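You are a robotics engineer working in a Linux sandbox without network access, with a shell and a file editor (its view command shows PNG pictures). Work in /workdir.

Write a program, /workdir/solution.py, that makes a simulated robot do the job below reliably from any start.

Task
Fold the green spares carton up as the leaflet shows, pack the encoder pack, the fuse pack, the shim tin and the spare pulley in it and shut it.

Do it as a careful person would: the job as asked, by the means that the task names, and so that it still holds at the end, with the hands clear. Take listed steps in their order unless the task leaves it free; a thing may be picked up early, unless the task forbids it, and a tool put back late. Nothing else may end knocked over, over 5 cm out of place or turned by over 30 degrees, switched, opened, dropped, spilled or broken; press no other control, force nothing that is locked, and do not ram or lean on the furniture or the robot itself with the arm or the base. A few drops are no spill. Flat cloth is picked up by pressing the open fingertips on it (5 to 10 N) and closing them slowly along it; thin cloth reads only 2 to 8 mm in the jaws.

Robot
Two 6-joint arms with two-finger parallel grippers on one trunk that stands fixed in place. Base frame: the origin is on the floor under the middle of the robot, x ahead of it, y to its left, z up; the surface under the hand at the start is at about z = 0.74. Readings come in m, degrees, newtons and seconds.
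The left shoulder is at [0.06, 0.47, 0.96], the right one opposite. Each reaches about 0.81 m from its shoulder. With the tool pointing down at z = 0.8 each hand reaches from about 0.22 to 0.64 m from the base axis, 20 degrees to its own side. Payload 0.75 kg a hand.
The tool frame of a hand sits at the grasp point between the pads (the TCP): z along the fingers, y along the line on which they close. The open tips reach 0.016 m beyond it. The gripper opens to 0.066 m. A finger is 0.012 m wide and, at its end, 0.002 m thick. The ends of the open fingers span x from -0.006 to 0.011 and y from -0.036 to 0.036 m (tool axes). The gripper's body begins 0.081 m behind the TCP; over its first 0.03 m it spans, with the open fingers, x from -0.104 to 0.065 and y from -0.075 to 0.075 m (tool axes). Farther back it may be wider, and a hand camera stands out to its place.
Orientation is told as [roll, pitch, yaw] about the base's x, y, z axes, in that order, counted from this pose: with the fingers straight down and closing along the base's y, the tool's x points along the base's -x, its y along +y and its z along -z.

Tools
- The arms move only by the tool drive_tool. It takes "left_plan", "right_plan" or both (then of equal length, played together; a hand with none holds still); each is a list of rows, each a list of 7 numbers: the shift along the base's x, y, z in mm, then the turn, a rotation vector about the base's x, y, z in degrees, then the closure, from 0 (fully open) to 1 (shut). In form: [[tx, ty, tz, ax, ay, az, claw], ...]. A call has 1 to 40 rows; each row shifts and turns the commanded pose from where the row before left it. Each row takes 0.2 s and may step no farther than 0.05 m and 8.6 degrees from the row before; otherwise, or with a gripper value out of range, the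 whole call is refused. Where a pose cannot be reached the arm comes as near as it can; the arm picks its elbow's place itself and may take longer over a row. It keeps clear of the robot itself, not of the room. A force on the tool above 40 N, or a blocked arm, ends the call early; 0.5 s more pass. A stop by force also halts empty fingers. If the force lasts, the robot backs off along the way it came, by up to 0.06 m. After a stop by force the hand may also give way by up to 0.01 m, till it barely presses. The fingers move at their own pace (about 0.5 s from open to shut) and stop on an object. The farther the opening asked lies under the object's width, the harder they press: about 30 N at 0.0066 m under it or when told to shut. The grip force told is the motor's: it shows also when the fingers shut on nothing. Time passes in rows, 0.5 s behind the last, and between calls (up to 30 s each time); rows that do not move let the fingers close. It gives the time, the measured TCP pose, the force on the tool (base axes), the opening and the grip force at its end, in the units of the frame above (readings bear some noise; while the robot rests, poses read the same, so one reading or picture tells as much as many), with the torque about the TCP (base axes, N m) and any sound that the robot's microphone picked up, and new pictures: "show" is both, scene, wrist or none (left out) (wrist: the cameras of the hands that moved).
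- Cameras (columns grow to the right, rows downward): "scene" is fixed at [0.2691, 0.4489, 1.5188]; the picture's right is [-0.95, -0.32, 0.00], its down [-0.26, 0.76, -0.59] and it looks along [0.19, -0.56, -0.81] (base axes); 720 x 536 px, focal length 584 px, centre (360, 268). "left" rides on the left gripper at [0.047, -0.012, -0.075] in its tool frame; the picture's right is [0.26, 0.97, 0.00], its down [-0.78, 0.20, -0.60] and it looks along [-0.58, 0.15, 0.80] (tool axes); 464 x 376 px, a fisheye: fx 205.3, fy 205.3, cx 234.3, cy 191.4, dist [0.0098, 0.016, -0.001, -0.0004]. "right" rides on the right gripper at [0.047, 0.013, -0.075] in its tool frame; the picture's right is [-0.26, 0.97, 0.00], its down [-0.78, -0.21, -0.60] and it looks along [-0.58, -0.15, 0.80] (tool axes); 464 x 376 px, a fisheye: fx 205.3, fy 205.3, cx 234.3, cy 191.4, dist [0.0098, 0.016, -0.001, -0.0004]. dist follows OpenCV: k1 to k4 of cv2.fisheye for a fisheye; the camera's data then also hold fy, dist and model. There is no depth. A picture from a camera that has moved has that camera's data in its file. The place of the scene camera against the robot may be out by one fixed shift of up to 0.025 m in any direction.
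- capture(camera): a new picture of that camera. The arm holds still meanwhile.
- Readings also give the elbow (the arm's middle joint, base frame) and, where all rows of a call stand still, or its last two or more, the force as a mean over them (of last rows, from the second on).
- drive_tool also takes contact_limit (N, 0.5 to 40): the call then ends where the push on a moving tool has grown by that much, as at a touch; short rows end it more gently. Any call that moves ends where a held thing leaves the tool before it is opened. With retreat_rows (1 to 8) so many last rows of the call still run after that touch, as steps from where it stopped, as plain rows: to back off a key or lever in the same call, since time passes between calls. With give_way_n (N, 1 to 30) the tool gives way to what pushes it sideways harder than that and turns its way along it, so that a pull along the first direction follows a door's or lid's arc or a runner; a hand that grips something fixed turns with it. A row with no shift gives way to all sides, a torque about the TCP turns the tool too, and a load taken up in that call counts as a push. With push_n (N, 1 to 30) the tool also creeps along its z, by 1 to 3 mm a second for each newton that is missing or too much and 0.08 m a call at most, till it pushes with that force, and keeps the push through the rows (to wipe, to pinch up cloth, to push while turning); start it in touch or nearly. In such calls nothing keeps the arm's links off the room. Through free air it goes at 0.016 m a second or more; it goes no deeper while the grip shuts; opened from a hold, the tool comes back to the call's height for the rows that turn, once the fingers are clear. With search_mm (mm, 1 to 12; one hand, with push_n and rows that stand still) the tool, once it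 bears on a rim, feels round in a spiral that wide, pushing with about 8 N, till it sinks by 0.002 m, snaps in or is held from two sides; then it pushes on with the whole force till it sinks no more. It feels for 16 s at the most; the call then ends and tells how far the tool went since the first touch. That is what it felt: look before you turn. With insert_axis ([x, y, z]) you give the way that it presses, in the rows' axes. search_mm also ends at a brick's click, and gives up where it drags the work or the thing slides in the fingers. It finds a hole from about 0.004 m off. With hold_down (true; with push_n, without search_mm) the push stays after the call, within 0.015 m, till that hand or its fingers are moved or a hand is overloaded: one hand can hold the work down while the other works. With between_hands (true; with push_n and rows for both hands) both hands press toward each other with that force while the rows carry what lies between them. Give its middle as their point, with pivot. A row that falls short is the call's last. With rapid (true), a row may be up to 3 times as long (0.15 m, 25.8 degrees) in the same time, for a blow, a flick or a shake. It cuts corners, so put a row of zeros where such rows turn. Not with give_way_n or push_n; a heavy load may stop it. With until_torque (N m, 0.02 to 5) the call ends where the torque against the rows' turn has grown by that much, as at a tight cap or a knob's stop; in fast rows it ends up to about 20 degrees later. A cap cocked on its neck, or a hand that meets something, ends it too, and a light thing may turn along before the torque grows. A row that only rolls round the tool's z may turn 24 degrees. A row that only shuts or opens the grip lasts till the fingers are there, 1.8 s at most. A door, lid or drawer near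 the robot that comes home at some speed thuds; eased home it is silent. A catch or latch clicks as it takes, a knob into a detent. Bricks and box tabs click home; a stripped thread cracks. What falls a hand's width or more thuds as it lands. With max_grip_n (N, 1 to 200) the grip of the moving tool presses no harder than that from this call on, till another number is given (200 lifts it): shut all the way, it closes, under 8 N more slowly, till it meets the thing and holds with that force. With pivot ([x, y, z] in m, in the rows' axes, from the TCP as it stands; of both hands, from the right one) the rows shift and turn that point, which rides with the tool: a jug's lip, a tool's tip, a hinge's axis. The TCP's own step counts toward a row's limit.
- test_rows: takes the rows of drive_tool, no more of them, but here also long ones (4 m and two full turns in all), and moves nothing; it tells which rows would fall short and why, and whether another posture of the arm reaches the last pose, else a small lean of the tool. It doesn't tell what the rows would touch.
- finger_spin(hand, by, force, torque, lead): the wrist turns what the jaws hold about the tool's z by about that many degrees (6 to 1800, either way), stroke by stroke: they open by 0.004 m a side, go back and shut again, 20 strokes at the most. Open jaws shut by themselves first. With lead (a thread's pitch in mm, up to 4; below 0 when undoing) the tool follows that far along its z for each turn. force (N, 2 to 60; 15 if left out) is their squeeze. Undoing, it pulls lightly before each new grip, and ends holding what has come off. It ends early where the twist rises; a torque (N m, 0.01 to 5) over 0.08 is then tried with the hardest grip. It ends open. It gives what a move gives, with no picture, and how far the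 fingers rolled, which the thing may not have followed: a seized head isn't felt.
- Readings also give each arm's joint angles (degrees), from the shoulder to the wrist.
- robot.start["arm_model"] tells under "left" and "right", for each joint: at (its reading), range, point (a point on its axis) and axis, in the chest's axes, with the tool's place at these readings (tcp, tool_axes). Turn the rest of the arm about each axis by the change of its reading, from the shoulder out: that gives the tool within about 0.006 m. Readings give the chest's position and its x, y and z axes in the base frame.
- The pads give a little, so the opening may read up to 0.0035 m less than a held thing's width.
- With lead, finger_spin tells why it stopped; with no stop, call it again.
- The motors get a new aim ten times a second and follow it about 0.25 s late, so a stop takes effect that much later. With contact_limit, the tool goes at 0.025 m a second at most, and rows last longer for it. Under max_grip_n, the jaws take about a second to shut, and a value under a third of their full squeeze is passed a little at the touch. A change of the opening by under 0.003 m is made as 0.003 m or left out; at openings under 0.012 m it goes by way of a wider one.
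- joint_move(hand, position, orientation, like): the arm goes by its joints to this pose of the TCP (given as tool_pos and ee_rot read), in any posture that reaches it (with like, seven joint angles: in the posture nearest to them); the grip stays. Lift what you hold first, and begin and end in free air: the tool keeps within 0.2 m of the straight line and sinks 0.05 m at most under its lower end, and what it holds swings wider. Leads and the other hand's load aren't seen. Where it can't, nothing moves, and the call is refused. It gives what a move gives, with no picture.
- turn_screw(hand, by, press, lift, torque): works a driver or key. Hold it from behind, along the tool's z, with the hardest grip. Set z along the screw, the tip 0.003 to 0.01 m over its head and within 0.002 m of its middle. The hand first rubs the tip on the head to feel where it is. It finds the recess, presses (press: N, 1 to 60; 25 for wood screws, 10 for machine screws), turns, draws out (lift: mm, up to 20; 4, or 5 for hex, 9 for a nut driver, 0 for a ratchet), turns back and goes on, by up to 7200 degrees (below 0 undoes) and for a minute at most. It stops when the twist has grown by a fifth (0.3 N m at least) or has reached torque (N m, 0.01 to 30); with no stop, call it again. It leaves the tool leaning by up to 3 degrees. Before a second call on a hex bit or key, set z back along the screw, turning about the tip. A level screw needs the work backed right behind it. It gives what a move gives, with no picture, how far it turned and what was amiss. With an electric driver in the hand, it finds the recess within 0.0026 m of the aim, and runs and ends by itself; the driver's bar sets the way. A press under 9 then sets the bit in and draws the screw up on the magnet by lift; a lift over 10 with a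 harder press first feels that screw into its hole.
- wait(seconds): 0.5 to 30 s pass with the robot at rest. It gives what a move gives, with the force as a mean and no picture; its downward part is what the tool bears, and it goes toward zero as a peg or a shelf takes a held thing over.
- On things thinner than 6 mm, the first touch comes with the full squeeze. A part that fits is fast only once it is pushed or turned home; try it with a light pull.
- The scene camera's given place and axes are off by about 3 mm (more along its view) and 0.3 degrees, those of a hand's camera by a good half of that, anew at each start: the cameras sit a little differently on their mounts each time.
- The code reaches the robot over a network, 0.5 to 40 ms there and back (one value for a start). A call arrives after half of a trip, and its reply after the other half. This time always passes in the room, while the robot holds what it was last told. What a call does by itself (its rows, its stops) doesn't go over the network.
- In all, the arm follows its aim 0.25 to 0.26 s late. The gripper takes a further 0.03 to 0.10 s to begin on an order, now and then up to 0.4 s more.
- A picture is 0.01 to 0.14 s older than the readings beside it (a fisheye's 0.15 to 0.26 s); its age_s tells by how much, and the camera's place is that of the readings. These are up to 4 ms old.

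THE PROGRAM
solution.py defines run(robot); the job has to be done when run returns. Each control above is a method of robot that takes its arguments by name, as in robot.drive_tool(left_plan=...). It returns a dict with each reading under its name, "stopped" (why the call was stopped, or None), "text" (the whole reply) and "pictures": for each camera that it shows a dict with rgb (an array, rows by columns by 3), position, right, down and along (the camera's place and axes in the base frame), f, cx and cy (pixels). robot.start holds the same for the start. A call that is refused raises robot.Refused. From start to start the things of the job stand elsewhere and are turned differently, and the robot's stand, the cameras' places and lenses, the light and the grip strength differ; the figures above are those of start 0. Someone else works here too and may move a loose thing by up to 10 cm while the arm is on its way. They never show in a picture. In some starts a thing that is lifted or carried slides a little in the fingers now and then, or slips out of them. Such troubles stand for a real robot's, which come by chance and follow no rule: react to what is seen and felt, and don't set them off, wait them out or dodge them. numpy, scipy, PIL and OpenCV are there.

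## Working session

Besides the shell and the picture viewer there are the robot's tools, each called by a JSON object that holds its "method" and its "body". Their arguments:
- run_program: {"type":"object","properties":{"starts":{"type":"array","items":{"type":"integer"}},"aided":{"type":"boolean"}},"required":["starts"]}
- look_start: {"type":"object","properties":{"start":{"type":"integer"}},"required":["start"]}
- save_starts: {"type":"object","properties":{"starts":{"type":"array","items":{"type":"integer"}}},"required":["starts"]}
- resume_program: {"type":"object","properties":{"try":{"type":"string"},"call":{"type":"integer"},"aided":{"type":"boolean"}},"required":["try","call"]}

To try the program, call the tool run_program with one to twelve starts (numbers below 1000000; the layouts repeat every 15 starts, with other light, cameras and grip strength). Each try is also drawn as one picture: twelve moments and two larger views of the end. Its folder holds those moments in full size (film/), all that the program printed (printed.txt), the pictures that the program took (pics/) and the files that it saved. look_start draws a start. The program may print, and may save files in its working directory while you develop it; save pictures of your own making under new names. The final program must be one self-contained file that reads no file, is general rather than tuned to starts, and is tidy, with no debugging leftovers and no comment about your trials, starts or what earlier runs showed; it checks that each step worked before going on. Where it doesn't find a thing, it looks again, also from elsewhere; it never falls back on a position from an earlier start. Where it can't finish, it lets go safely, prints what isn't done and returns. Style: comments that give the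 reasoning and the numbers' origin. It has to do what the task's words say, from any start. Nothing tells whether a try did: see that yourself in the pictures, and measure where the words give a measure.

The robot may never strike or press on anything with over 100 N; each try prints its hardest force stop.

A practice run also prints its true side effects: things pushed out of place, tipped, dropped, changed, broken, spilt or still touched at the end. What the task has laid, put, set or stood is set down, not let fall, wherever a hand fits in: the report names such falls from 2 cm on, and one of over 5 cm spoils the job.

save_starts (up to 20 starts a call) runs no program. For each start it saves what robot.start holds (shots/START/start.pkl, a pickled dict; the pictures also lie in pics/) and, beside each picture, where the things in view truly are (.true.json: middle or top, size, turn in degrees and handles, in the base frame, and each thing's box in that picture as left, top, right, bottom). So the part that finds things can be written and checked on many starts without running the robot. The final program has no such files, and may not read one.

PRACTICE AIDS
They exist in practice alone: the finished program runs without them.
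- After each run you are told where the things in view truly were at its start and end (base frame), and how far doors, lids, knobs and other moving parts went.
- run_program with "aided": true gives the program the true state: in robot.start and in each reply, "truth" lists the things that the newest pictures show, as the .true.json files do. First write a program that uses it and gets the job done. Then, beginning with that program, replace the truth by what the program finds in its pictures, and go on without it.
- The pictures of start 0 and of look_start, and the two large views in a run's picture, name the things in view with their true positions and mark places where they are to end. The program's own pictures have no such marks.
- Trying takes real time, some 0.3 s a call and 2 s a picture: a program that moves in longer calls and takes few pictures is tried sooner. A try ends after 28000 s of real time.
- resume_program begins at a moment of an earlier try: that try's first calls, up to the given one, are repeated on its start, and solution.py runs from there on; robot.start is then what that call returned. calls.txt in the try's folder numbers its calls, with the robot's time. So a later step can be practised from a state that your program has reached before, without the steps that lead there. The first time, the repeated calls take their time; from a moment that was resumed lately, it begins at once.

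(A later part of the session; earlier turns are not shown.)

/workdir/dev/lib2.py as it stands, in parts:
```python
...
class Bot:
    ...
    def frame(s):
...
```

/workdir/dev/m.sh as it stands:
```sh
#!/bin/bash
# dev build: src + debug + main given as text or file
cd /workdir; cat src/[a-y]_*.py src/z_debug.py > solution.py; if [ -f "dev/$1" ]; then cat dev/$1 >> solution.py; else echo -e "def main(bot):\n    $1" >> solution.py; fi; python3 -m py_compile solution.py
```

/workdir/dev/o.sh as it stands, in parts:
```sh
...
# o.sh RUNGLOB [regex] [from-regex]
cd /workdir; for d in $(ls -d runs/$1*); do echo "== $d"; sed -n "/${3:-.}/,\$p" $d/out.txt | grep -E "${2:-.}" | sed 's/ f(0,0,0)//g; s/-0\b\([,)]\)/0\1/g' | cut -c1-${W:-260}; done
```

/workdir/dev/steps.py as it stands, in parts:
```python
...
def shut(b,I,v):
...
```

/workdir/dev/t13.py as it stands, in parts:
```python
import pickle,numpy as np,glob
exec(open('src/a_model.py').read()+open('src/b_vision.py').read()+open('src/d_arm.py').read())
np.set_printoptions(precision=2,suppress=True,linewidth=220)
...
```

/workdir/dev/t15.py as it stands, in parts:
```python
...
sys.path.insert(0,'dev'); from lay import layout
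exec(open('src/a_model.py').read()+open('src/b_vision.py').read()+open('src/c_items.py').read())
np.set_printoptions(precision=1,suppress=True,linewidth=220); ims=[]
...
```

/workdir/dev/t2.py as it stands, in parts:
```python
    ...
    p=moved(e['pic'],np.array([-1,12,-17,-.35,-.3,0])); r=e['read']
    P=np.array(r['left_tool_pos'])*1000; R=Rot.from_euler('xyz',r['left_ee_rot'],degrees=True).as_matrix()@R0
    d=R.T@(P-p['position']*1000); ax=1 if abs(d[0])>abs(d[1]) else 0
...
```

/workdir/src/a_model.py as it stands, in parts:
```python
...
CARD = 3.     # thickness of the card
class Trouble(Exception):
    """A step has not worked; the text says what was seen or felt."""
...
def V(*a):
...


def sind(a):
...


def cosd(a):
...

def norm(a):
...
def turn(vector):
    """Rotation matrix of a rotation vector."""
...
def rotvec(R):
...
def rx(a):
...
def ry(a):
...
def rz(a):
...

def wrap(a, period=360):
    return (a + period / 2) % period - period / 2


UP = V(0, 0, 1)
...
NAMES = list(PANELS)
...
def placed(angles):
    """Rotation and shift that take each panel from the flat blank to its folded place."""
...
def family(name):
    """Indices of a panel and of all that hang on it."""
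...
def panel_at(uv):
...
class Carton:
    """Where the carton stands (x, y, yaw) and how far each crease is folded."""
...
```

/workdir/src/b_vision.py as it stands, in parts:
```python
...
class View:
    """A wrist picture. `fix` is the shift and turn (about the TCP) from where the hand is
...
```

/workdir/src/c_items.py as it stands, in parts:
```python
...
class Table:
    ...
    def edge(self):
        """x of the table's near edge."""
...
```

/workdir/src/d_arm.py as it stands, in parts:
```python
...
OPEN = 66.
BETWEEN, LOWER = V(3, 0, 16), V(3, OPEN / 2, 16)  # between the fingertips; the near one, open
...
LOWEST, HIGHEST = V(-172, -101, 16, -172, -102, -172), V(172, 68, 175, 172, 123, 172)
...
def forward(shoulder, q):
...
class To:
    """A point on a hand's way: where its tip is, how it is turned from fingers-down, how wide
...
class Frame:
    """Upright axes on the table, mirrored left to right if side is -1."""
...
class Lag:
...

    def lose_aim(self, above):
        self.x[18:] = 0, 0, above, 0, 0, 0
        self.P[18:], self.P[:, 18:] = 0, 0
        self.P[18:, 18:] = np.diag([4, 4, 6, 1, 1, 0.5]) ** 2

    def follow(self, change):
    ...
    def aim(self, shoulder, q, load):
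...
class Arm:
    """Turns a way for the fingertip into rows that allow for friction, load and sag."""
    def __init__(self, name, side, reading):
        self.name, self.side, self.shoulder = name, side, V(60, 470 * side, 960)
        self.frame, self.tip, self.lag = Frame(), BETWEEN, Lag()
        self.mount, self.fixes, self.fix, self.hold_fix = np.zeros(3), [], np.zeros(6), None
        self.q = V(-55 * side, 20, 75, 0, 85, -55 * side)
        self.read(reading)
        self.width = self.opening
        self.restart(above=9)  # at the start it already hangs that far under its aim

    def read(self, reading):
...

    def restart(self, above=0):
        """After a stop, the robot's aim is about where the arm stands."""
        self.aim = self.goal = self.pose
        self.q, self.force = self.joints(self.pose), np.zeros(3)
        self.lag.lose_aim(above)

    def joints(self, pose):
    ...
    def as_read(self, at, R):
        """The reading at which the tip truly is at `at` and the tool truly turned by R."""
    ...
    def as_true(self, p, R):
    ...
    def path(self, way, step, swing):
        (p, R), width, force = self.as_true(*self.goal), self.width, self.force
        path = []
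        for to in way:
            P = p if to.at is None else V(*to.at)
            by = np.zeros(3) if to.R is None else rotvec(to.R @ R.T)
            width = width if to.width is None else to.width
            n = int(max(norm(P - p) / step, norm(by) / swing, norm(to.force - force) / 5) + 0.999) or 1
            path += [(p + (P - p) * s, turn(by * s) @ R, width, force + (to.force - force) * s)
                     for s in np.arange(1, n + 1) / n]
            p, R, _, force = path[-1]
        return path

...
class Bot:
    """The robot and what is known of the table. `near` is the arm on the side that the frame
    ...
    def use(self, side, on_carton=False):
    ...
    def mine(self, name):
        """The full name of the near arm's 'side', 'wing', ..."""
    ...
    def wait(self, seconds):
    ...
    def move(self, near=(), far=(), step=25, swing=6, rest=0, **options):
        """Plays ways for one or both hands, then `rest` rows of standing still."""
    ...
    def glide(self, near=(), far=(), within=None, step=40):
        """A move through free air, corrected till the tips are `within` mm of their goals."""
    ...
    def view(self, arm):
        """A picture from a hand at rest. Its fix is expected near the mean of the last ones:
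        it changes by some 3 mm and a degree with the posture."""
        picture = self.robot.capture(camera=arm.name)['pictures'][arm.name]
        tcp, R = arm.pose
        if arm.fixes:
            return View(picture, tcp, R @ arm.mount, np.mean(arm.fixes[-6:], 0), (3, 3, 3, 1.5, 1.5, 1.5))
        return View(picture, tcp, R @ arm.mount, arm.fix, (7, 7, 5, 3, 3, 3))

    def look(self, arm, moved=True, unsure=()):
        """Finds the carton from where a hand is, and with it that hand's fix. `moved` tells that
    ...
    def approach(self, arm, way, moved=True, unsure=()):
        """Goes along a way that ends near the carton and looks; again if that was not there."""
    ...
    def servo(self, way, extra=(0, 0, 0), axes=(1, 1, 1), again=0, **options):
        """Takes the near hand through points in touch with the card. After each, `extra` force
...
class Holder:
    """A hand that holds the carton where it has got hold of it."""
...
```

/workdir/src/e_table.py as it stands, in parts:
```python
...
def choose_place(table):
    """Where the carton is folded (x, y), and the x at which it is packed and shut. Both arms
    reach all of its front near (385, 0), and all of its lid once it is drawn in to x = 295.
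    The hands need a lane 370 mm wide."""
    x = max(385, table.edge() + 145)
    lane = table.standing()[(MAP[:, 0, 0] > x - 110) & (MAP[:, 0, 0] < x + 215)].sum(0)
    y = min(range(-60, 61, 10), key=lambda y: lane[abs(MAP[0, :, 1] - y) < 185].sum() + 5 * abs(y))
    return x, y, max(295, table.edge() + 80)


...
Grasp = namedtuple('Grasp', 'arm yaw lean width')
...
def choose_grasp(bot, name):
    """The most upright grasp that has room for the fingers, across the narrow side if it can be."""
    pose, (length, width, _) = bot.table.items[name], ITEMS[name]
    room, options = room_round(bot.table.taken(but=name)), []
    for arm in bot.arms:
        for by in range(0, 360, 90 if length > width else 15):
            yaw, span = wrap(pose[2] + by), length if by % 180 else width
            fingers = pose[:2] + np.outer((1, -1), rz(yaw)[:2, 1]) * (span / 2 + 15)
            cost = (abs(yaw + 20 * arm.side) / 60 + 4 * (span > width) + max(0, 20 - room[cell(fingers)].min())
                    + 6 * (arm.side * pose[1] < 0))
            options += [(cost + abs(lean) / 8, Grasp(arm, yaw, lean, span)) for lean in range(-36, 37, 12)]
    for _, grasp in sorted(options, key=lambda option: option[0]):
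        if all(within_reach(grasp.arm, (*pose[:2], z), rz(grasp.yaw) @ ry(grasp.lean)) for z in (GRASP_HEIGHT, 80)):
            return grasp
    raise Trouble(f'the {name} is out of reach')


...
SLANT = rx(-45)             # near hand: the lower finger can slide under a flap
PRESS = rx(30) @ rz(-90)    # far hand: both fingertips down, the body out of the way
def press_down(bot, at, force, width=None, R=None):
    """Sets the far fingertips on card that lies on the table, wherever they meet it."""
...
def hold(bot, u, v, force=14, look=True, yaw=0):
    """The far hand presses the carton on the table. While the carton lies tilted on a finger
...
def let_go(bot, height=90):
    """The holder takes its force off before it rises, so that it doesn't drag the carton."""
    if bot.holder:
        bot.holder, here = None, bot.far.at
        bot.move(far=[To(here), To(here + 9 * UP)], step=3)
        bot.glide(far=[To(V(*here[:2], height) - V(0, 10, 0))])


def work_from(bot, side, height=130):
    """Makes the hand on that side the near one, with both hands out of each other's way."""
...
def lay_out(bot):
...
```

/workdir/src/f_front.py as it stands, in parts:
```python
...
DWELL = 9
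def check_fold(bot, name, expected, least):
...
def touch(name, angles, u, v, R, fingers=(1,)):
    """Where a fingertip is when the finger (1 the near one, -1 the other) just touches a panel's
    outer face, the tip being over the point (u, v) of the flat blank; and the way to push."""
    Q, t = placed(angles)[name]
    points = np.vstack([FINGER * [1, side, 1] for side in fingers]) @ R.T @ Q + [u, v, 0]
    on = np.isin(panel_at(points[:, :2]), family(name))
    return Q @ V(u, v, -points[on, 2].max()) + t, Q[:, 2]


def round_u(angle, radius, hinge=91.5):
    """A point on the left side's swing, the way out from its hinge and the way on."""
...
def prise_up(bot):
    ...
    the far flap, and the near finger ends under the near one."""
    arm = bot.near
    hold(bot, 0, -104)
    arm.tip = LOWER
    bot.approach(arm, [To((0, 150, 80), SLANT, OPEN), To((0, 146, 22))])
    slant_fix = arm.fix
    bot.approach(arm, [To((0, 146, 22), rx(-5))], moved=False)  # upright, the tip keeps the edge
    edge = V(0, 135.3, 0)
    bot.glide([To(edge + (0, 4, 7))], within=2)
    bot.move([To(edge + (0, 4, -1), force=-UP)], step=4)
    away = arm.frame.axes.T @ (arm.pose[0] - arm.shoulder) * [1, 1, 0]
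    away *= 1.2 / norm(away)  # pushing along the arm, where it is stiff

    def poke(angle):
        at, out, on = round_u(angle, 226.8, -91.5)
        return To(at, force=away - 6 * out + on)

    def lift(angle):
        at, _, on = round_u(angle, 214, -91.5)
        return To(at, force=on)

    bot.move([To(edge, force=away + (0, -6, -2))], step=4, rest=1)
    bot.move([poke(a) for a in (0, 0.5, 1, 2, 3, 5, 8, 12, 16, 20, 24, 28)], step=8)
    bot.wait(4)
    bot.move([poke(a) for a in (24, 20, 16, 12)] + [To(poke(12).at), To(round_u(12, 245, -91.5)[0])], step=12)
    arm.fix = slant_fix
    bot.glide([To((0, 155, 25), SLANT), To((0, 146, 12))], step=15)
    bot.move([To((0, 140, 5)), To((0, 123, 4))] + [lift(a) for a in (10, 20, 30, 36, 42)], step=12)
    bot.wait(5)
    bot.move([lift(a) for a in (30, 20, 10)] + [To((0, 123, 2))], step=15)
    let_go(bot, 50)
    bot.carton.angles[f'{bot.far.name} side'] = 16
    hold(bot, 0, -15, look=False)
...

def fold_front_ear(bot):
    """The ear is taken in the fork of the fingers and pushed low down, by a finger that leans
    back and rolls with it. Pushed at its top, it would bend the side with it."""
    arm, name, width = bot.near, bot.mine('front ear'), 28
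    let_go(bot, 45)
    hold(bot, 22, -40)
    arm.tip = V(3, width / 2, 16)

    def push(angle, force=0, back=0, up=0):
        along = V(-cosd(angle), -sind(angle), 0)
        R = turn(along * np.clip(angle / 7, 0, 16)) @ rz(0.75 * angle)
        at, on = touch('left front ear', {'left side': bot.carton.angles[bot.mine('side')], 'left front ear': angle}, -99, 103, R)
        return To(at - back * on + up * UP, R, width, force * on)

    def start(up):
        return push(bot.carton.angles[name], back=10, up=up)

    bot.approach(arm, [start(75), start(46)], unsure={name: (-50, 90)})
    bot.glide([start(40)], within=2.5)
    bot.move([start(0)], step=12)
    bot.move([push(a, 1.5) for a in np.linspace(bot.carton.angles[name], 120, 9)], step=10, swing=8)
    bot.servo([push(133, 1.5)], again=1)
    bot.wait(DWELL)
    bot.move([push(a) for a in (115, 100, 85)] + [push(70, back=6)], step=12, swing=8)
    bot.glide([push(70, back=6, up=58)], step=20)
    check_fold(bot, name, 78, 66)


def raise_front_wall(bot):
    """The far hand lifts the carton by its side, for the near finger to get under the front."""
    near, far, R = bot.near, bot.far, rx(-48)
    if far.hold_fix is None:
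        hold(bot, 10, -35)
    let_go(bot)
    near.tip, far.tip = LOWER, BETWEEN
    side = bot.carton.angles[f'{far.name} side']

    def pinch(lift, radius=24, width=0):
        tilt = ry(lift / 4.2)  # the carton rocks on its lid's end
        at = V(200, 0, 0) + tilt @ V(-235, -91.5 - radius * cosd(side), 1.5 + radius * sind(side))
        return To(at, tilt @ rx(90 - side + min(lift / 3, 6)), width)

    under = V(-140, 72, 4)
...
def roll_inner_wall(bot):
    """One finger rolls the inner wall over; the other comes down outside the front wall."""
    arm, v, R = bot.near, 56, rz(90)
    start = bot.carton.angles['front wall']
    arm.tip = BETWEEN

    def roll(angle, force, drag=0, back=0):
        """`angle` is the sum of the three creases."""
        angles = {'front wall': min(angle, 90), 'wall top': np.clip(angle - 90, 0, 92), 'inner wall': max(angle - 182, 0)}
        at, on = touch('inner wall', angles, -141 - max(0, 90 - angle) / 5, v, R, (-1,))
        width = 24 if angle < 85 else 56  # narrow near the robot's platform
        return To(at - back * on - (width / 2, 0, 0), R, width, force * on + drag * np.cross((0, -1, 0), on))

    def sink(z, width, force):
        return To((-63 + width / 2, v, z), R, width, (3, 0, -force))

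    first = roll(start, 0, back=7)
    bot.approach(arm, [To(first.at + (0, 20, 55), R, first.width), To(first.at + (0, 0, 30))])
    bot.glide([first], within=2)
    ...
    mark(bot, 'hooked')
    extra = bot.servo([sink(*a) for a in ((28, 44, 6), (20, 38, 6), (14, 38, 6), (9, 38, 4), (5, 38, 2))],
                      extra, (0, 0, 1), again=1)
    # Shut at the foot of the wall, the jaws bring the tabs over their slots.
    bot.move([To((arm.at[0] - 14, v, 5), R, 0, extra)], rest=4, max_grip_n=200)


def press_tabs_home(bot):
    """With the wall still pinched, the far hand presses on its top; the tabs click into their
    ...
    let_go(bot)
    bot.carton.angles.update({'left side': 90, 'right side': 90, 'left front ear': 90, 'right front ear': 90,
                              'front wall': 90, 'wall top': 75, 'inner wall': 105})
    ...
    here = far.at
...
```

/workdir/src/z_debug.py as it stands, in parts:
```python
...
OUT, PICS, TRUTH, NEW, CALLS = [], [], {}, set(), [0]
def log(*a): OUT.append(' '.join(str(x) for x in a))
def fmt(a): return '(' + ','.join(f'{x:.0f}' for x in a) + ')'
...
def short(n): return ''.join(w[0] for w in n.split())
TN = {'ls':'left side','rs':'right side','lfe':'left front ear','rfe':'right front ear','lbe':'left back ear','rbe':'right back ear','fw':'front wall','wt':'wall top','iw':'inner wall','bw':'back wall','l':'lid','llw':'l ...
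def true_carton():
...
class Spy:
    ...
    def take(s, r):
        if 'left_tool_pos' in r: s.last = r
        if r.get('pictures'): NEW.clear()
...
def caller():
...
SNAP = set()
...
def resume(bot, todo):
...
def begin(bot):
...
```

```bash
cd /workdir
python3 - <<'E'
import re
p='src/d_arm.py'; s=open(p).read()
s=s.replace('''    def lose_aim(self, above):
        self.x[18:] = 0, 0, above, 0, 0, 0
        self.P[18:], self.P[:, 18:] = 0, 0
        self.P[18:, 18:] = np.diag([4, 4, 6, 1, 1, 0.5]) ** 2
''','''    def lose_aim(self, shoulder, q):
        """At the start and after a stop, the robot's aim is what keeps the arm where it is."""
        self.sense[:], self.x[18:] = 0, 0
        self.x[18:21] = self.aim(shoulder, q, 0)[0] - forward(shoulder, q)[0]
        self.P[18:], self.P[:, 18:] = 0, 0
        self.P[18:, 18:] = np.diag([4, 4, 6, 1, 1, 0.5]) ** 2
''')
s=s.replace("        self.restart(above=9)  # at the start it already hangs that far under its aim\n","        self.restart()\n")
s=s.replace('''    def restart(self, above=0):
        """After a stop, the robot's aim is about where the arm stands."""
''','''    def restart(self):
''').replace("self.lag.lose_aim(above)","self.lag.lose_aim(self.shoulder, self.q)")
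s=s.replace('''            return View(picture, tcp, R @ arm.mount, np.mean(arm.fixes[-6:], 0), (3, 3, 3, 1.5, 1.5, 1.5))''','''            fix = np.mean(arm.fixes[-6:], 0) * [0.8, 0.8, 1, 1, 1, 0.9]  # or it drifts with the carton's pose
            return View(picture, tcp, R @ arm.mount, fix, (4, 4, 3, 2, 2, 1.5))''')
open(p,'w').write(s)

p='src/e_table.py'; s=open(p).read()
s=s.replace('''        bot.holder, here = None, bot.far.at
        bot.move(far=[To(here), To(here + 9 * UP)], step=3)
''','''        bot.holder, here = None, bot.far.at
        bot.move(far=[To(here)] + [To(width=30), To(), To()] * (bot.far.width == 0) + [To(here + 9 * UP)], step=3)
''')
open(p,'w').write(s)

p='src/f_front.py'; s=open(p).read()
s=s.replace('''    on = np.isin(panel_at(points[:, :2]), family(name))
''','''    flat = [i for i in family(name) if NAMES[i] == name or NAMES[i] not in angles]
    on = np.isin(panel_at(points[:, :2]), flat)
''')
s=s.replace('''    bot.glide([To(edge + (0, 4, 7))], within=2)
    bot.move([To(edge + (0, 4, -1), force=-UP)], step=4)
''','''    bot.glide([To(edge + (0, 8, 7))], within=2)
    bot.move([To(edge + (0, 8, -1), force=-UP), To(edge + (0, 3, -1), force=-UP)], step=4)
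''')
s=s.replace('''    bot.wait(4)
    bot.move([poke(a) for a in (24''','''    if (arm.at - poke(28).at) @ round_u(28, 0)[1] < -7:  # with nothing to push on, it overshoots
        raise Trouble('the fingertip has lost the edge of the blank')
    bot.wait(4)
    bot.move([poke(a) for a in (24''')
a=s.index('def fold_front_ear'); b=s.index('def raise_front_wall')
s=s[:a]+'''def sweep_ear(bot, name, push, top):
    """`push` gives the hand's place for an angle of the ear, a force and a standoff."""
    def start(up):
        return push(bot.carton.angles[name], back=14, up=up)

    known = bot.carton.angles[name]
    bot.approach(bot.near, [start(75), start(46)], unsure={name: (known - 12, known + 12)})
    bot.glide([start(40)], within=2.5)
    bot.move([start(0)], step=12)
    bot.move([push(a, 1.5) for a in np.arange(bot.carton.angles[name], top - 10, 15)], step=10, swing=8)
    bot.servo([push(top, 1.5)], again=1)
    bot.wait(DWELL)
    bot.move([push(a) for a in np.arange(top - 15, 80, -15)] + [push(75, back=7)], step=12, swing=8)
    bot.glide([push(75, back=7, up=58)], step=20)


def fold_front_ear(bot):
    """The ear is taken in the fork of the fingers and pushed low down, by a finger that leans
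    back and rolls with it. Pushed at its top, it would bend the side with it."""
    let_go(bot, 45)
    hold(bot, 22, -40)
    bot.near.tip = BETWEEN

    def push(angle, force=0, back=0, up=0):
        along, width = V(-cosd(angle), -sind(angle), 0), np.interp(angle, (10, 45), (48, 28))
        R = turn(along * np.clip(angle / 7, 0, 16)) @ rz(0.75 * angle)
        angles = {'left side': bot.carton.angles[bot.mine('side')], 'left front ear': angle}
        at, on = touch('left front ear', angles, -99, 103, R)
        return To(at - back * on + up * UP - R[:, 1] * width / 2, R, width, force * on)

    sweep_ear(bot, bot.mine('front ear'), push, 133)
    check_fold(bot, bot.mine('front ear'), 80, 68)


'''+s[b:]
s=s.replace('''        return To((-63 + width / 2, v, z), R, width, (3, 0, -force))''','''        return To((-63 + width / 2, v, z), R, width, (2, 0, -force))''')
s=s.replace('''    extra = bot.servo([sink(*a) for a in ((28, 44, 6), (20, 38, 6), (14, 38, 6), (9, 38, 4), (5, 38, 2))],
                      extra, (0, 0, 1), again=1)
''','''    extra = bot.servo([sink(*a) for a in ((28, 44, 6), (20, 38, 6), (14, 38, 6), (9, 38, 4), (6, 36, 3))],
                      extra, (0, 0, 1))
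''')
s=s.replace("R, 0, extra)], rest=4, max_grip_n=200)\n","R, 0, extra)], rest=4, max_grip_n=200)\n    bot.carton.pose[:2] += arm.frame.axes[:2, 0] * (arm.at[0] + 63 - arm.opening / 2)\n    bot.use(bot.side, on_carton=True)\n")
s=s.replace('''    let_go(bot)
    bot.carton.angles.update({'left side': 90''','''    let_go(bot)
    bot.carton.angles.update({'left side': 90''')
open(p,'w').write(s)
E
cat > src/g_back.py <<'E'

# ---------------------------------------------------------------- folding: back and lid

FLAPS = dict.fromkeys(('left wing', 'right wing', 'tuck'), 100)
UNDER = rx(-48)  # the most that the open hand can lean with its lower finger on the table


def fold_back_ear(bot):
    """It has to stay nearly square, or the rising back wall jams under it."""
    R = rx(-15)
    hold(bot, -8, -40)
    bot.near.tip = BETWEEN

    def push(angle, force=0, back=0, up=0):
        at, on = touch('left back ear', {'left side': 90, 'left back ear': angle}, 94, 116, R, (1, -1))
        return To(at - back * on + up * UP, R, 0, force * on)

    sweep_ear(bot, bot.mine('back ear'), push, 148)
    check_fold(bot, bot.mine('back ear'), 88, 76)


def grip_front(bot, v, z, lean):
    """The far hand pinches the locked front wall."""
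    arm, R = bot.far, rx(lean) @ rz(90)
    arm.tip = BETWEEN
    tip = V(-58, v, z)
    bot.approach(arm, [To(tip + R[:, 2] * 85, R, 36), To(tip + R[:, 2] * 50)])
    bot.glide(far=[To(tip + R[:, 2] * (54 - z))], within=2)
    bot.move(far=[To(tip), To(width=0)], step=12, rest=4, max_grip_n=200)
    if not 4 < arm.opening < 14:
        raise Trouble('the front wall is not in the fingers')
    bot.holder = Holder(arm, -4 * UP)


def carry(bot, x):
    """Moves the carton by its front wall."""
    arm, pose = bot.far, V(x, bot.place[1], 0)
    old, new = arm.frame, Frame(pose, bot.side)
    Q, here, R = old.axes.T @ new.axes, arm.at, arm.as_true(*arm.goal)[1]
    there = old.axes.T @ (new.origin - old.origin) + Q @ here
    bot.move(far=[To(here + 4 * UP), To(there + 4 * UP, Q @ R), To(there, force=-4 * UP)], step=12, rest=2)
    pose[:2] += (old.axes @ (arm.at - there))[:2]
    bot.carton.pose, bot.holder = pose, Holder(arm, -4 * UP)
    bot.use(bot.side, on_carton=True)


def lift_lid(bot, push, top):
    """Bends the back wall's crease, which has the longer lever, and lets it down again."""
    start = bot.carton.angles['back wall']
    bot.move([push(a, 1) for a in np.arange(start + 5, top - 5, 8)], step=12)
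    bot.servo([push(top, 1)], again=1)
    bot.wait(DWELL)
    bot.move([push(a, 0) for a in np.arange(top - 6, 0.5 * top, -6)], step=12)


def float_lid(bot):
    """Leaves the lid off the table, so that a finger gets under its flaps."""
    near, far, under = bot.near, bot.far, V(241, 56, 4)
    near.tip = LOWER
    bot.approach(near, [To(under + (-20, 55, 90), UNDER, OPEN), To(under + (0, 45, 22))])
    bot.glide([To(under + (0, 40, 6))], within=2)
    here, R = far.at, far.as_true(*far.goal)[1]
    bot.move(far=[To(here + 20 * UP, ry(-5) @ R)], step=10, rest=1)
    bot.move([To(under + (0, 30, 1)), To(under)], step=10)
    bot.move(far=[To(here, R, force=-8 * UP)], step=10, rest=1)
    bot.holder = Holder(far, -8 * UP)

    def push(angle, force):
        at, on = touch('tuck', {'back wall': angle}, *under[:2], UNDER)
        return To(at, force=1.5 * force * on)

    lift_lid(bot, push, 40)
    check_fold(bot, 'back wall', 22, 12)


def pin_lid(bot, u, v, force):
    """The far hand takes the floating lid down along its arc and holds it on the table."""
    arm = bot.far
    arm.tip = BETWEEN

    def on_lid(angle, up=0):
        R, t = placed({'back wall': angle})['lid']
        return To(R @ V(u + OPEN / 2, v, CARD) + t + (-OPEN / 2, 0, up), PRESS, OPEN)

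    start = bot.carton.angles['back wall']
    bot.approach(arm, [on_lid(start, 70), on_lid(start, 25)], moved=False)
    bot.move(far=[on_lid(a) for a in np.linspace(start, 7, 3)], step=10)
    press_down(bot, (u, v, CARD), force)


def unpin_lid(bot):
    bot.holder, here = None, bot.far.at
    bot.move(far=[To(here), To(here + (-1, 0, 15)), To(here + (-6, 0, 45))], step=6)
    bot.glide(far=[To(here + (-20, -20, 110))])


def fold_flap(bot, flap, u, v, R, force):
    """Folds a flap right over on to the lid. It then keeps about 100 degrees, and goes inside
    the walls by itself when the lid is shut."""
    name = bot.mine('wing') if 'wing' in flap else flap

    def push(angle, share=1):
        at, on = touch(flap, {flap: angle}, u, v, R)
        return To(V(*at[:2], max(at[2], 2)), R, OPEN, share * force * on)

    bot.move([push(a) for a in (15, 30, 45, 60)], step=10)
    bot.servo([push(a) for a in (80, 100, 120, 140, 160, 172)], again=1)
    bot.wait(DWELL)
    bot.move([push(a, 0) for a in range(160, 84, -15)], step=10)
    bot.glide([To(push(85).at + (0, 15, 40)), To(push(85).at + (-10, 30, 80))], step=20)
    unpin_lid(bot)
    bot.carton.angles.update({'back wall': 14, name: 100})
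    bot.look(bot.near, unsure={'back wall': (0, 30), name: (0, 125)})
    if bot.carton.angles[name] < 88:
        raise Trouble(f'the {name} stands at {bot.carton.angles[name]:.0f} degrees only')


def fold_tuck(bot):
    let_go(bot)
    bot.near.tip = LOWER
    bot.glide([To((238, 56, 25), UNDER, OPEN), To((246, 56, 3))], step=12)
    pin_lid(bot, 135, 5, 18)
    fold_flap(bot, 'tuck', 246, 56, UNDER, 7)


def fold_wing(bot):
    arm, R = bot.near, rz(20) @ SLANT  # turned in, the hand stays clear of the trays
    arm.tip = LOWER
    bot.approach(arm, [To((150, 155, 85), R, OPEN), To((152, 150, 22))], unsure={'back wall': (0, 30)})
    bot.glide([To((154, 140, 6))], within=2)
    bot.move([To((157, 130, 3)), To((162, 112, 3))], step=8)
    pin_lid(bot, 148, -30, 14)
    fold_flap(bot, 'left wing', 162, 114, R, 5)


def behind_lid(angle, force=0, back=0):
    """The shut fingers behind the lid's end; `angle` is the sum of its two creases."""
    R = ry(np.interp(angle, (40, 110), (12, 0))) @ rx(np.interp(angle, (40, 130), (-38, -20)))
    at, on = touch('lid', dict(FLAPS, **{'back wall': min(angle, 90), 'lid': max(angle - 90, 0)}), 196, 25, R, (1, -1))
    return To(at - back * on, R, 0, force * on)


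def get_behind_lid(bot):
    arm = bot.near
    arm.tip = BETWEEN

    def start(up):
        to = behind_lid(bot.carton.angles['back wall'])
        return To(to.at + (12, 0, 0) + up * to.R[:, 2], to.R, 0)

    bot.glide([To((*arm.at[:2], max(arm.at[2], start(70).at[2])))])
    bot.approach(arm, [start(70), start(50)], unsure={'back wall': (10, 70)})
    bot.move([start(40), start(0)], step=12)


def raise_back_wall(bot):
    """The open hand lifts the lid by its edge till the shut one can push it from behind."""
    arm = bot.near
    grip_front(bot, 0, 15, 12)
    arm.tip = LOWER

    def push(angle, force):
        R = ry(-angle / 3) @ UNDER  # keeps the upper finger off the wing
        at, on = touch('lid', dict(FLAPS, **{'back wall': angle}), 140, 72, R)
        return To(V(*at[:2], max(at[2], 3)), R, OPEN, 3.5 * force * on)

    if bot.carton.angles['back wall'] < 30:
        bot.approach(arm, [To((140, 125, 85), UNDER, OPEN), To((140, 115, 22))], unsure={'back wall': (0, 30)})
        bot.glide([To((140, 105, 5))], within=2)
        bot.move([To((140, 80, 3))], step=8)
        lift_lid(bot, push, 62)
        bot.glide([To(push(30, 0).at + (0, 35, 5)), To(push(30, 0).at + (0, 60, 60))], step=20)
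        bot.carton.angles['back wall'] = 36
    get_behind_lid(bot)
    lift_lid(bot, lambda angle, force: behind_lid(angle, 2.5 * force), 92)
    bot.glide([To(arm.at + behind_lid(50).R[:, 2] * 55)], step=20)
    check_fold(bot, 'back wall', 55, 45)
E
cat > dev/x3.py <<'E'
SNAP.update(['dwell','fold_flap'])
def main(bot):
    W=lambda s,*f:lambda:[work_from(bot,s or (1 if bot.place[1]>=0 else -1))]+[g(bot) for g in f]
    resume(bot,[('aside',lambda:begin(bot)),('out',lambda:lay_out(bot)),
      ('side1',W(-1,fold_side)),('side2',W(1,fold_side)),('ear1',lambda:fold_front_ear(bot)),
      ('ear2',W(-1,fold_front_ear)),('front',lambda:raise_front_wall(bot)),('rolled',lambda:roll_inner_wall(bot)),('locked',lambda:press_tabs_home(bot)),
      ('bear1',W(-1,fold_back_ear)),('bear2',W(1,fold_back_ear)),('in',W(0,lambda b:grip_front(b,0,15,12),lambda b:carry(b,b.place[2]))),('float',lambda:float_lid(bot)),
      ('tuck',lambda:fold_tuck(bot)),('wing1',lambda:fold_wing(bot)),('wing2',lambda:(work_from(bot,-bot.side),fold_wing(bot))),('back',W(0,raise_back_wall))])
E
dev/m.sh x3.py; grep -n "def steps" -A2 src/z_debug.py
```

```text
108:def steps(bot, todo):
109-    for name, f in todo: f(); mark(bot, name)
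110-
```

```bash
cd /workdir; cat > dev/fake.py <<'E'
# kinematic dry run: exec this, then b=fake(pose, angles); call steps; prints clearances and joint extremes
import glob,sys
exec(compile(''.join(open(f).read() for f in sorted(glob.glob('/workdir/src/[a-z]_*.py'))),'all','exec'))
class FR:
    start={'left_tool_pos':[.35,.15,.95],'right_tool_pos':[.35,-.15,.95],'left_ee_rot':[0,0,0],'right_ee_rot':[0,0,0],'left_width':.066,'right_width':.066}
    last=dict(t=0,left_force=[0,0,0],right_force=[0,0,0],left_gripper_force=0,right_gripper_force=0)
Q=[]
def _m(s,near=(),far=(),step=25,swing=6,rest=0,**o):
    for a,w in ((s.near,near),(s.far,far)):
        if not w: continue
        for pt in a.path(w,step,swing):
            a.goal=a.pose=a.as_read(*pt[:2]); a.width=pt[2]; a.opening=max(pt[2],9); a.force=pt[3]; q=a.joints(a.goal); jump=abs(q-a.q).max(); a.q=q
            d=norm(a.goal[0]-200*a.goal[1][:,2]-a.shoulder); m=np.minimum(q-LOWEST,HIGHEST-q).min()
            if m<6 or d>590 or jump>25 or abs(q[4])<10: Q.append(f'   !!JOINT {caller()} {a.name} {fmt(q)} d{d:.0f} jump{jump:.0f}')
    if Q: log(Q[-1], len(Q)); Q.clear()
    return 'click'
Bot.look=lambda s,*a,**k:None; Bot.wait=lambda s,t:''; Arm.learn=lambda s:None
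def mark(*a): pass
def fake(pose,angles,place=None,side=1):
    b=Bot(FR()); b.carton=Carton(pose); b.carton.angles.update(angles); b.place=place or (385,pose[1],295); b.use(side,True)
    for a in b.arms: a.hold_fix=a.fix
    return b
def report(all=False):
    for l in OUT:
        if all or '!!' in l: print(l.replace(' e(0.0,0.0,0.0)','').replace(' F(0,0,0)','').replace(' f(0,0,0)','')[:170])
    OUT.clear()
LOCKED={n:90 for n in ('left side','right side','left front ear','right front ear','front wall','wall top','inner wall')}
E
cat > /tmp/t.py <<'E'
exec(open('/workdir/dev/fake.py').read())
for y,xp in ((0,295),(60,330)):
  print('=====',y,xp)
  b=fake((385,y,0),dict(LOCKED,**{'left back ear':-30,'right back ear':-30}),(385,y,xp))
  for s in (-1,1): work_from(b,s); fold_back_ear(b)
  work_from(b,1); grip_front(b,0,15,12); carry(b,xp); float_lid(b); fold_tuck(b); fold_wing(b); work_from(b,-1); fold_wing(b); work_from(b,1); raise_back_wall(b); report()
E
python3 /tmp/t.py
```

```text
===== 0 295
   !!JOINT _m:14 right (45,43,75,31,44,-244) d515 jump2 10
   !!JOINT _m:14 right (45,50,73,34,40,-249) d519 jump1 7
   !!JOINT _m:14 right (45,51,73,34,39,-249) d520 jump1 1
   !!JOINT _m:14 right (45,52,73,35,39,-250) d520 jump1 2
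   !!JOINT _m:14 right (45,52,73,35,39,-250) d520 jump0 3
   !!JOINT _m:14 left (-29,62,54,-56,51,3) d564 jump1 2
   !!JOINT _m:14 right (45,52,73,35,39,-250) d520 jump0 1
   !!JOINT _m:14 right (45,52,73,35,39,-250) d520 jump0 1
   !!JOINT _m:14 right (45,52,73,35,39,-250) d520 jump0 1
   !!JOINT _m:14 right (45,52,73,35,39,-250) d520 jump0 1
   !!JOINT _m:14 right (45,52,73,35,39,-250) d520 jump0 1
   !!JOINT _m:14 right (45,52,73,35,39,-250) d520 jump0 1
   !!JOINT _m:14 right (45,52,73,35,39,-250) d520 jump0 1
   !!JOINT _m:14 right (45,46,75,32,42,-246) d515 jump1 13
   !!JOINT _m:14 right (45,35,81,30,46,-243) d497 jump5 2
   !!JOINT _m:14 right (41,43,79,34,43,-251) d503 jump2 3
   !!JOINT _m:14 right (41,47,79,37,39,-255) d505 jump1 5
   !!JOINT _m:14 right (41,48,78,37,39,-255) d506 jump1 1
   !!JOINT _m:14 right (41,49,78,38,38,-256) d506 jump1 2
   !!JOINT _m:14 right (41,49,78,38,38,-256) d506 jump0 2
   !!JOINT _m:14 right (41,49,78,38,38,-256) d506 jump0 1
   !!JOINT _m:14 right (41,49,78,38,38,-256) d506 jump0 1
   !!JOINT _m:14 right (41,49,78,38,38,-256) d506 jump0 1
   !!JOINT _m:14 right (41,49,78,38,38,-256) d506 jump0 1
   !!JOINT _m:14 right (41,49,78,38,38,-256) d506 jump0 1
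   !!JOINT _m:14 right (41,49,78,38,38,-256) d506 jump0 1
   !!JOINT _m:14 right (41,49,78,38,38,-256) d506 jump0 1
   !!JOINT _m:14 right (41,43,80,35,42,-252) d501 jump1 12
   !!JOINT _m:14 right (40,33,85,32,46,-249) d483 jump5 2
   !!JOINT _m:14 right (42,6,125,40,35,-349) d333 jump8 13
   !!JOINT _m:14 right (30,34,109,90,27,-391) d399 jump9 6
   !!JOINT _m:14 right (31,37,107,93,27,-394) d407 jump3 1
   !!JOINT _m:14 right (34,40,101,90,25,-387) d428 jump2 5
   !!JOINT _m:14 right (34,37,100,83,24,-380) d432 jump2 4
   !!JOINT _m:14 right (35,37,99,81,24,-376) d436 jump3 1
   !!JOINT _m:14 right (36,38,98,80,23,-374) d442 jump3 1
   !!JOINT _m:14 right (37,39,96,79,23,-372) d447 jump2 1
   !!JOINT _m:14 right (38,40,95,79,22,-372) d452 jump1 1
   !!JOINT _m:14 right (39,42,94,80,22,-373) d456 jump1 1
   !!JOINT _m:14 right (39,43,93,81,22,-374) d458 jump1 1
   !!JOINT _m:14 right (39,43,93,81,22,-374) d458 jump0 1
   !!JOINT _m:14 right (36,38,99,81,24,-376) d438 jump2 6
   !!JOINT _m:14 right (33,24,104,64,28,-359) d417 jump3 6
   !!JOINT _m:14 right (42,6,125,40,35,-349) d333 jump5 6
   !!JOINT _m:14 right (67,31,93,7,45,-387) d457 jump5 14
   !!JOINT _m:14 right (67,33,93,7,43,-387) d458 jump1 1
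   !!JOINT _m:14 right (68,38,92,7,39,-388) d463 jump0 5
   !!JOINT _m:14 right (68,38,92,7,39,-388) d463 jump0 1
   !!JOINT _m:14 right (68,38,92,7,39,-388) d463 jump0 1
   !!JOINT _m:14 right (68,38,92,7,39,-388) d463 jump0 1
   !!JOINT _m:14 right (68,38,92,7,39,-388) d463 jump0 1
===== 60 330
   !!JOINT _m:14 left (-23,62,56,-56,55,8) d561 jump1 1
   !!JOINT _m:14 left (-23,62,54,-56,56,7) d564 jump2 1
   !!JOINT _m:14 right (47,59,44,24,57,-233) d582 jump3 10
   !!JOINT _m:14 right (46,66,41,25,54,-235) d586 jump1 7
   !!JOINT _m:14 right (46,67,40,25,53,-235) d587 jump1 1
   !!JOINT _m:14 right (46,68,40,26,53,-236) d587 jump1 2
   !!JOINT _m:14 right (46,68,40,26,53,-236) d587 jump0 3
   !!JOINT _m:14 left (-22,63,52,-55,57,6) d568 jump1 4
   !!JOINT _m:14 right (46,68,40,26,53,-236) d587 jump0 1
   !!JOINT _m:14 right (46,68,40,26,53,-236) d587 jump0 1
   !!JOINT _m:14 right (46,68,40,26,53,-236) d587 jump0 1
   !!JOINT _m:14 right (46,68,40,26,53,-236) d587 jump0 1
   !!JOINT _m:14 right (46,68,40,26,53,-236) d587 jump0 1
   !!JOINT _m:14 right (46,68,40,26,53,-236) d587 jump0 1
   !!JOINT _m:14 right (46,68,40,26,53,-236) d587 jump0 1
   !!JOINT _m:14 right (47,62,43,25,55,-234) d583 jump1 13
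   !!JOINT _m:14 right (46,49,54,25,56,-234) d564 jump6 2
   !!JOINT _m:14 right (43,56,52,27,54,-239) d569 jump2 3
   !!JOINT _m:14 right (43,61,51,28,51,-242) d571 jump1 5
   !!JOINT _m:14 right (43,62,50,28,50,-242) d572 jump1 1
   !!JOINT _m:14 right (43,63,50,29,50,-242) d572 jump1 2
   !!JOINT _m:14 right (43,63,50,29,50,-242) d572 jump0 2
   !!JOINT _m:14 right (43,63,50,29,50,-242) d572 jump0 1
   !!JOINT _m:14 right (43,63,50,29,50,-242) d572 jump0 1
   !!JOINT _m:14 right (43,63,50,29,50,-242) d572 jump0 1
   !!JOINT _m:14 right (43,63,50,29,50,-242) d572 jump0 1
   !!JOINT _m:14 right (43,63,50,29,50,-242) d572 jump0 1
   !!JOINT _m:14 right (43,63,50,29,50,-242) d572 jump0 1
   !!JOINT _m:14 right (43,63,50,29,50,-242) d572 jump0 1
   !!JOINT _m:14 right (43,57,53,27,52,-240) d567 jump1 12
   !!JOINT _m:14 right (43,46,62,27,55,-239) d549 jump5 2
   !!JOINT _m:14 right (45,16,109,35,38,-340) d397 jump8 13
   !!JOINT _m:14 right (34,41,93,75,25,-370) d460 jump8 6
   !!JOINT _m:14 right (35,44,90,76,25,-371) d468 jump3 1
   !!JOINT _m:14 right (37,48,83,69,24,-362) d491 jump2 5
   !!JOINT _m:14 right (38,46,82,63,25,-355) d495 jump3 4
   !!JOINT _m:14 right (39,47,80,61,25,-351) d500 jump3 1
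   !!JOINT _m:14 right (39,47,78,58,25,-348) d506 jump3 1
   !!JOINT _m:14 right (40,49,76,56,25,-346) d512 jump3 1
   !!JOINT _m:14 right (41,50,74,55,25,-344) d517 jump2 1
   !!JOINT _m:14 right (41,52,73,55,24,-344) d521 jump2 1
   !!JOINT _m:14 right (42,53,72,56,24,-344) d523 jump1 1
   !!JOINT _m:14 right (42,53,72,56,24,-344) d523 jump0 1
   !!JOINT _m:14 right (39,47,80,60,25,-351) d502 jump2 6
   !!JOINT _m:14 right (37,34,87,51,30,-342) d479 jump2 6
   !!JOINT _m:14 right (45,16,109,35,38,-340) d397 jump4 6
   !!JOINT _m:14 right (66,43,71,6,55,-387) d526 jump4 14
   !!JOINT _m:14 right (66,44,71,6,54,-387) d527 jump1 1
   !!JOINT _m:14 right (67,50,68,6,51,-387) d532 jump0 5
   !!JOINT _m:14 right (67,50,68,6,51,-387) d532 jump0 1
   !!JOINT _m:14 right (67,50,68,6,51,-387) d532 jump0 1
   !!JOINT _m:14 right (67,50,68,6,51,-387) d532 jump0 1
   !!JOINT _m:14 right (67,50,68,6,51,-387) d532 jump0 1
```

```bash
cd /workdir; python3 - <<'E'
p='src/a_model.py'; s=open(p).read()
s=s.replace('''def wrap(a, period=360):''','''def lean_and_yaw(R):
    """A rotation as a turn about z followed by a lean; the four numbers blend without wrapping."""
    yaw = np.degrees(np.arctan2(R[1, 0] - R[0, 1], R[0, 0] + R[1, 1]))
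    return np.r_[rotvec(R @ rz(-yaw)), yaw]


def wrap(a, period=360):''')
open(p,'w').write(s)
p='src/d_arm.py'; s=open(p).read()
s=s.replace('''            by = np.zeros(3) if to.R is None else rotvec(to.R @ R.T)
''','''            a = lean_and_yaw(R)
            by = 0 * a if to.R is None else lean_and_yaw(to.R) - a
''').replace('''            path += [(p + (P - p) * s, turn(by * s) @ R, width, force + (to.force - force) * s)
                     for s in np.arange(1, n + 1) / n]''','''            path += [(p + (P - p) * s, turn((a + by * s)[:3]) @ rz((a + by * s)[3]), width,
                      force + (to.force - force) * s) for s in np.arange(1, n + 1) / n]''')
open(p,'w').write(s)
p='src/e_table.py'; s=open(p).read()
s=s.replace("return x, y, max(295, table.edge() + 80)","return x, y, max(295, table.edge() + 55)")
s=s.replace("""            options += [(cost + abs(lean) / 8, Grasp(arm, yaw, lean, span)) for lean in range(-36, 37, 12)]""","""            options += [(cost + abs(lean) / 8, Grasp(arm, yaw, lean, span))
                        for lean in range(-36, 37, 12) if abs(yaw) < 150]""")
open(p,'w').write(s)
p='dev/fake.py'; s=open(p).read()
s=s.replace("    for l in OUT:\n        if all or '!!' in l: print","    seen=set()\n    for l in OUT:\n        k=l.split()[1]+l.split()[2][:1]\n        if k in seen and not all: continue\n        if '!!' in l: seen.add(k)\n        if all or '!!' in l: print")
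s=s.replace("Q=[]\n","Q=[]\n_c=caller\ndef caller():\n    st=[f for f in traceback.extract_stack()[:-1] if f.name not in ('_m','move','glide','_move','caller','servo','approach','check_fold','transfer','_servo')]\n    return f'{st[-1].name}:{st[-1].lineno}'\n")
open(p,'w').write(s)
E
sed -i 's/(60,330)/(60,305)/' /tmp/t.py; python3 /tmp/t.py | head -40
```

```text
===== 0 295
   !!JOINT fold_flap:1563 left (-29,62,54,-56,51,3) d564 jump1 2
===== 60 305
   !!JOINT press_down:1155 right (48,62,51,27,47,123) d571 jump1 1
   !!JOINT press_down:1158 right (48,62,51,27,47,123) d571 jump0 3
   !!JOINT fold_flap:1564 right (48,62,51,27,47,123) d571 jump0 1
   !!JOINT unpin_lid:1550 right (48,62,51,27,47,123) d571 jump0 4
```

```bash
cd /workdir; dev/m.sh x3.py
```

```text
(no output)
```

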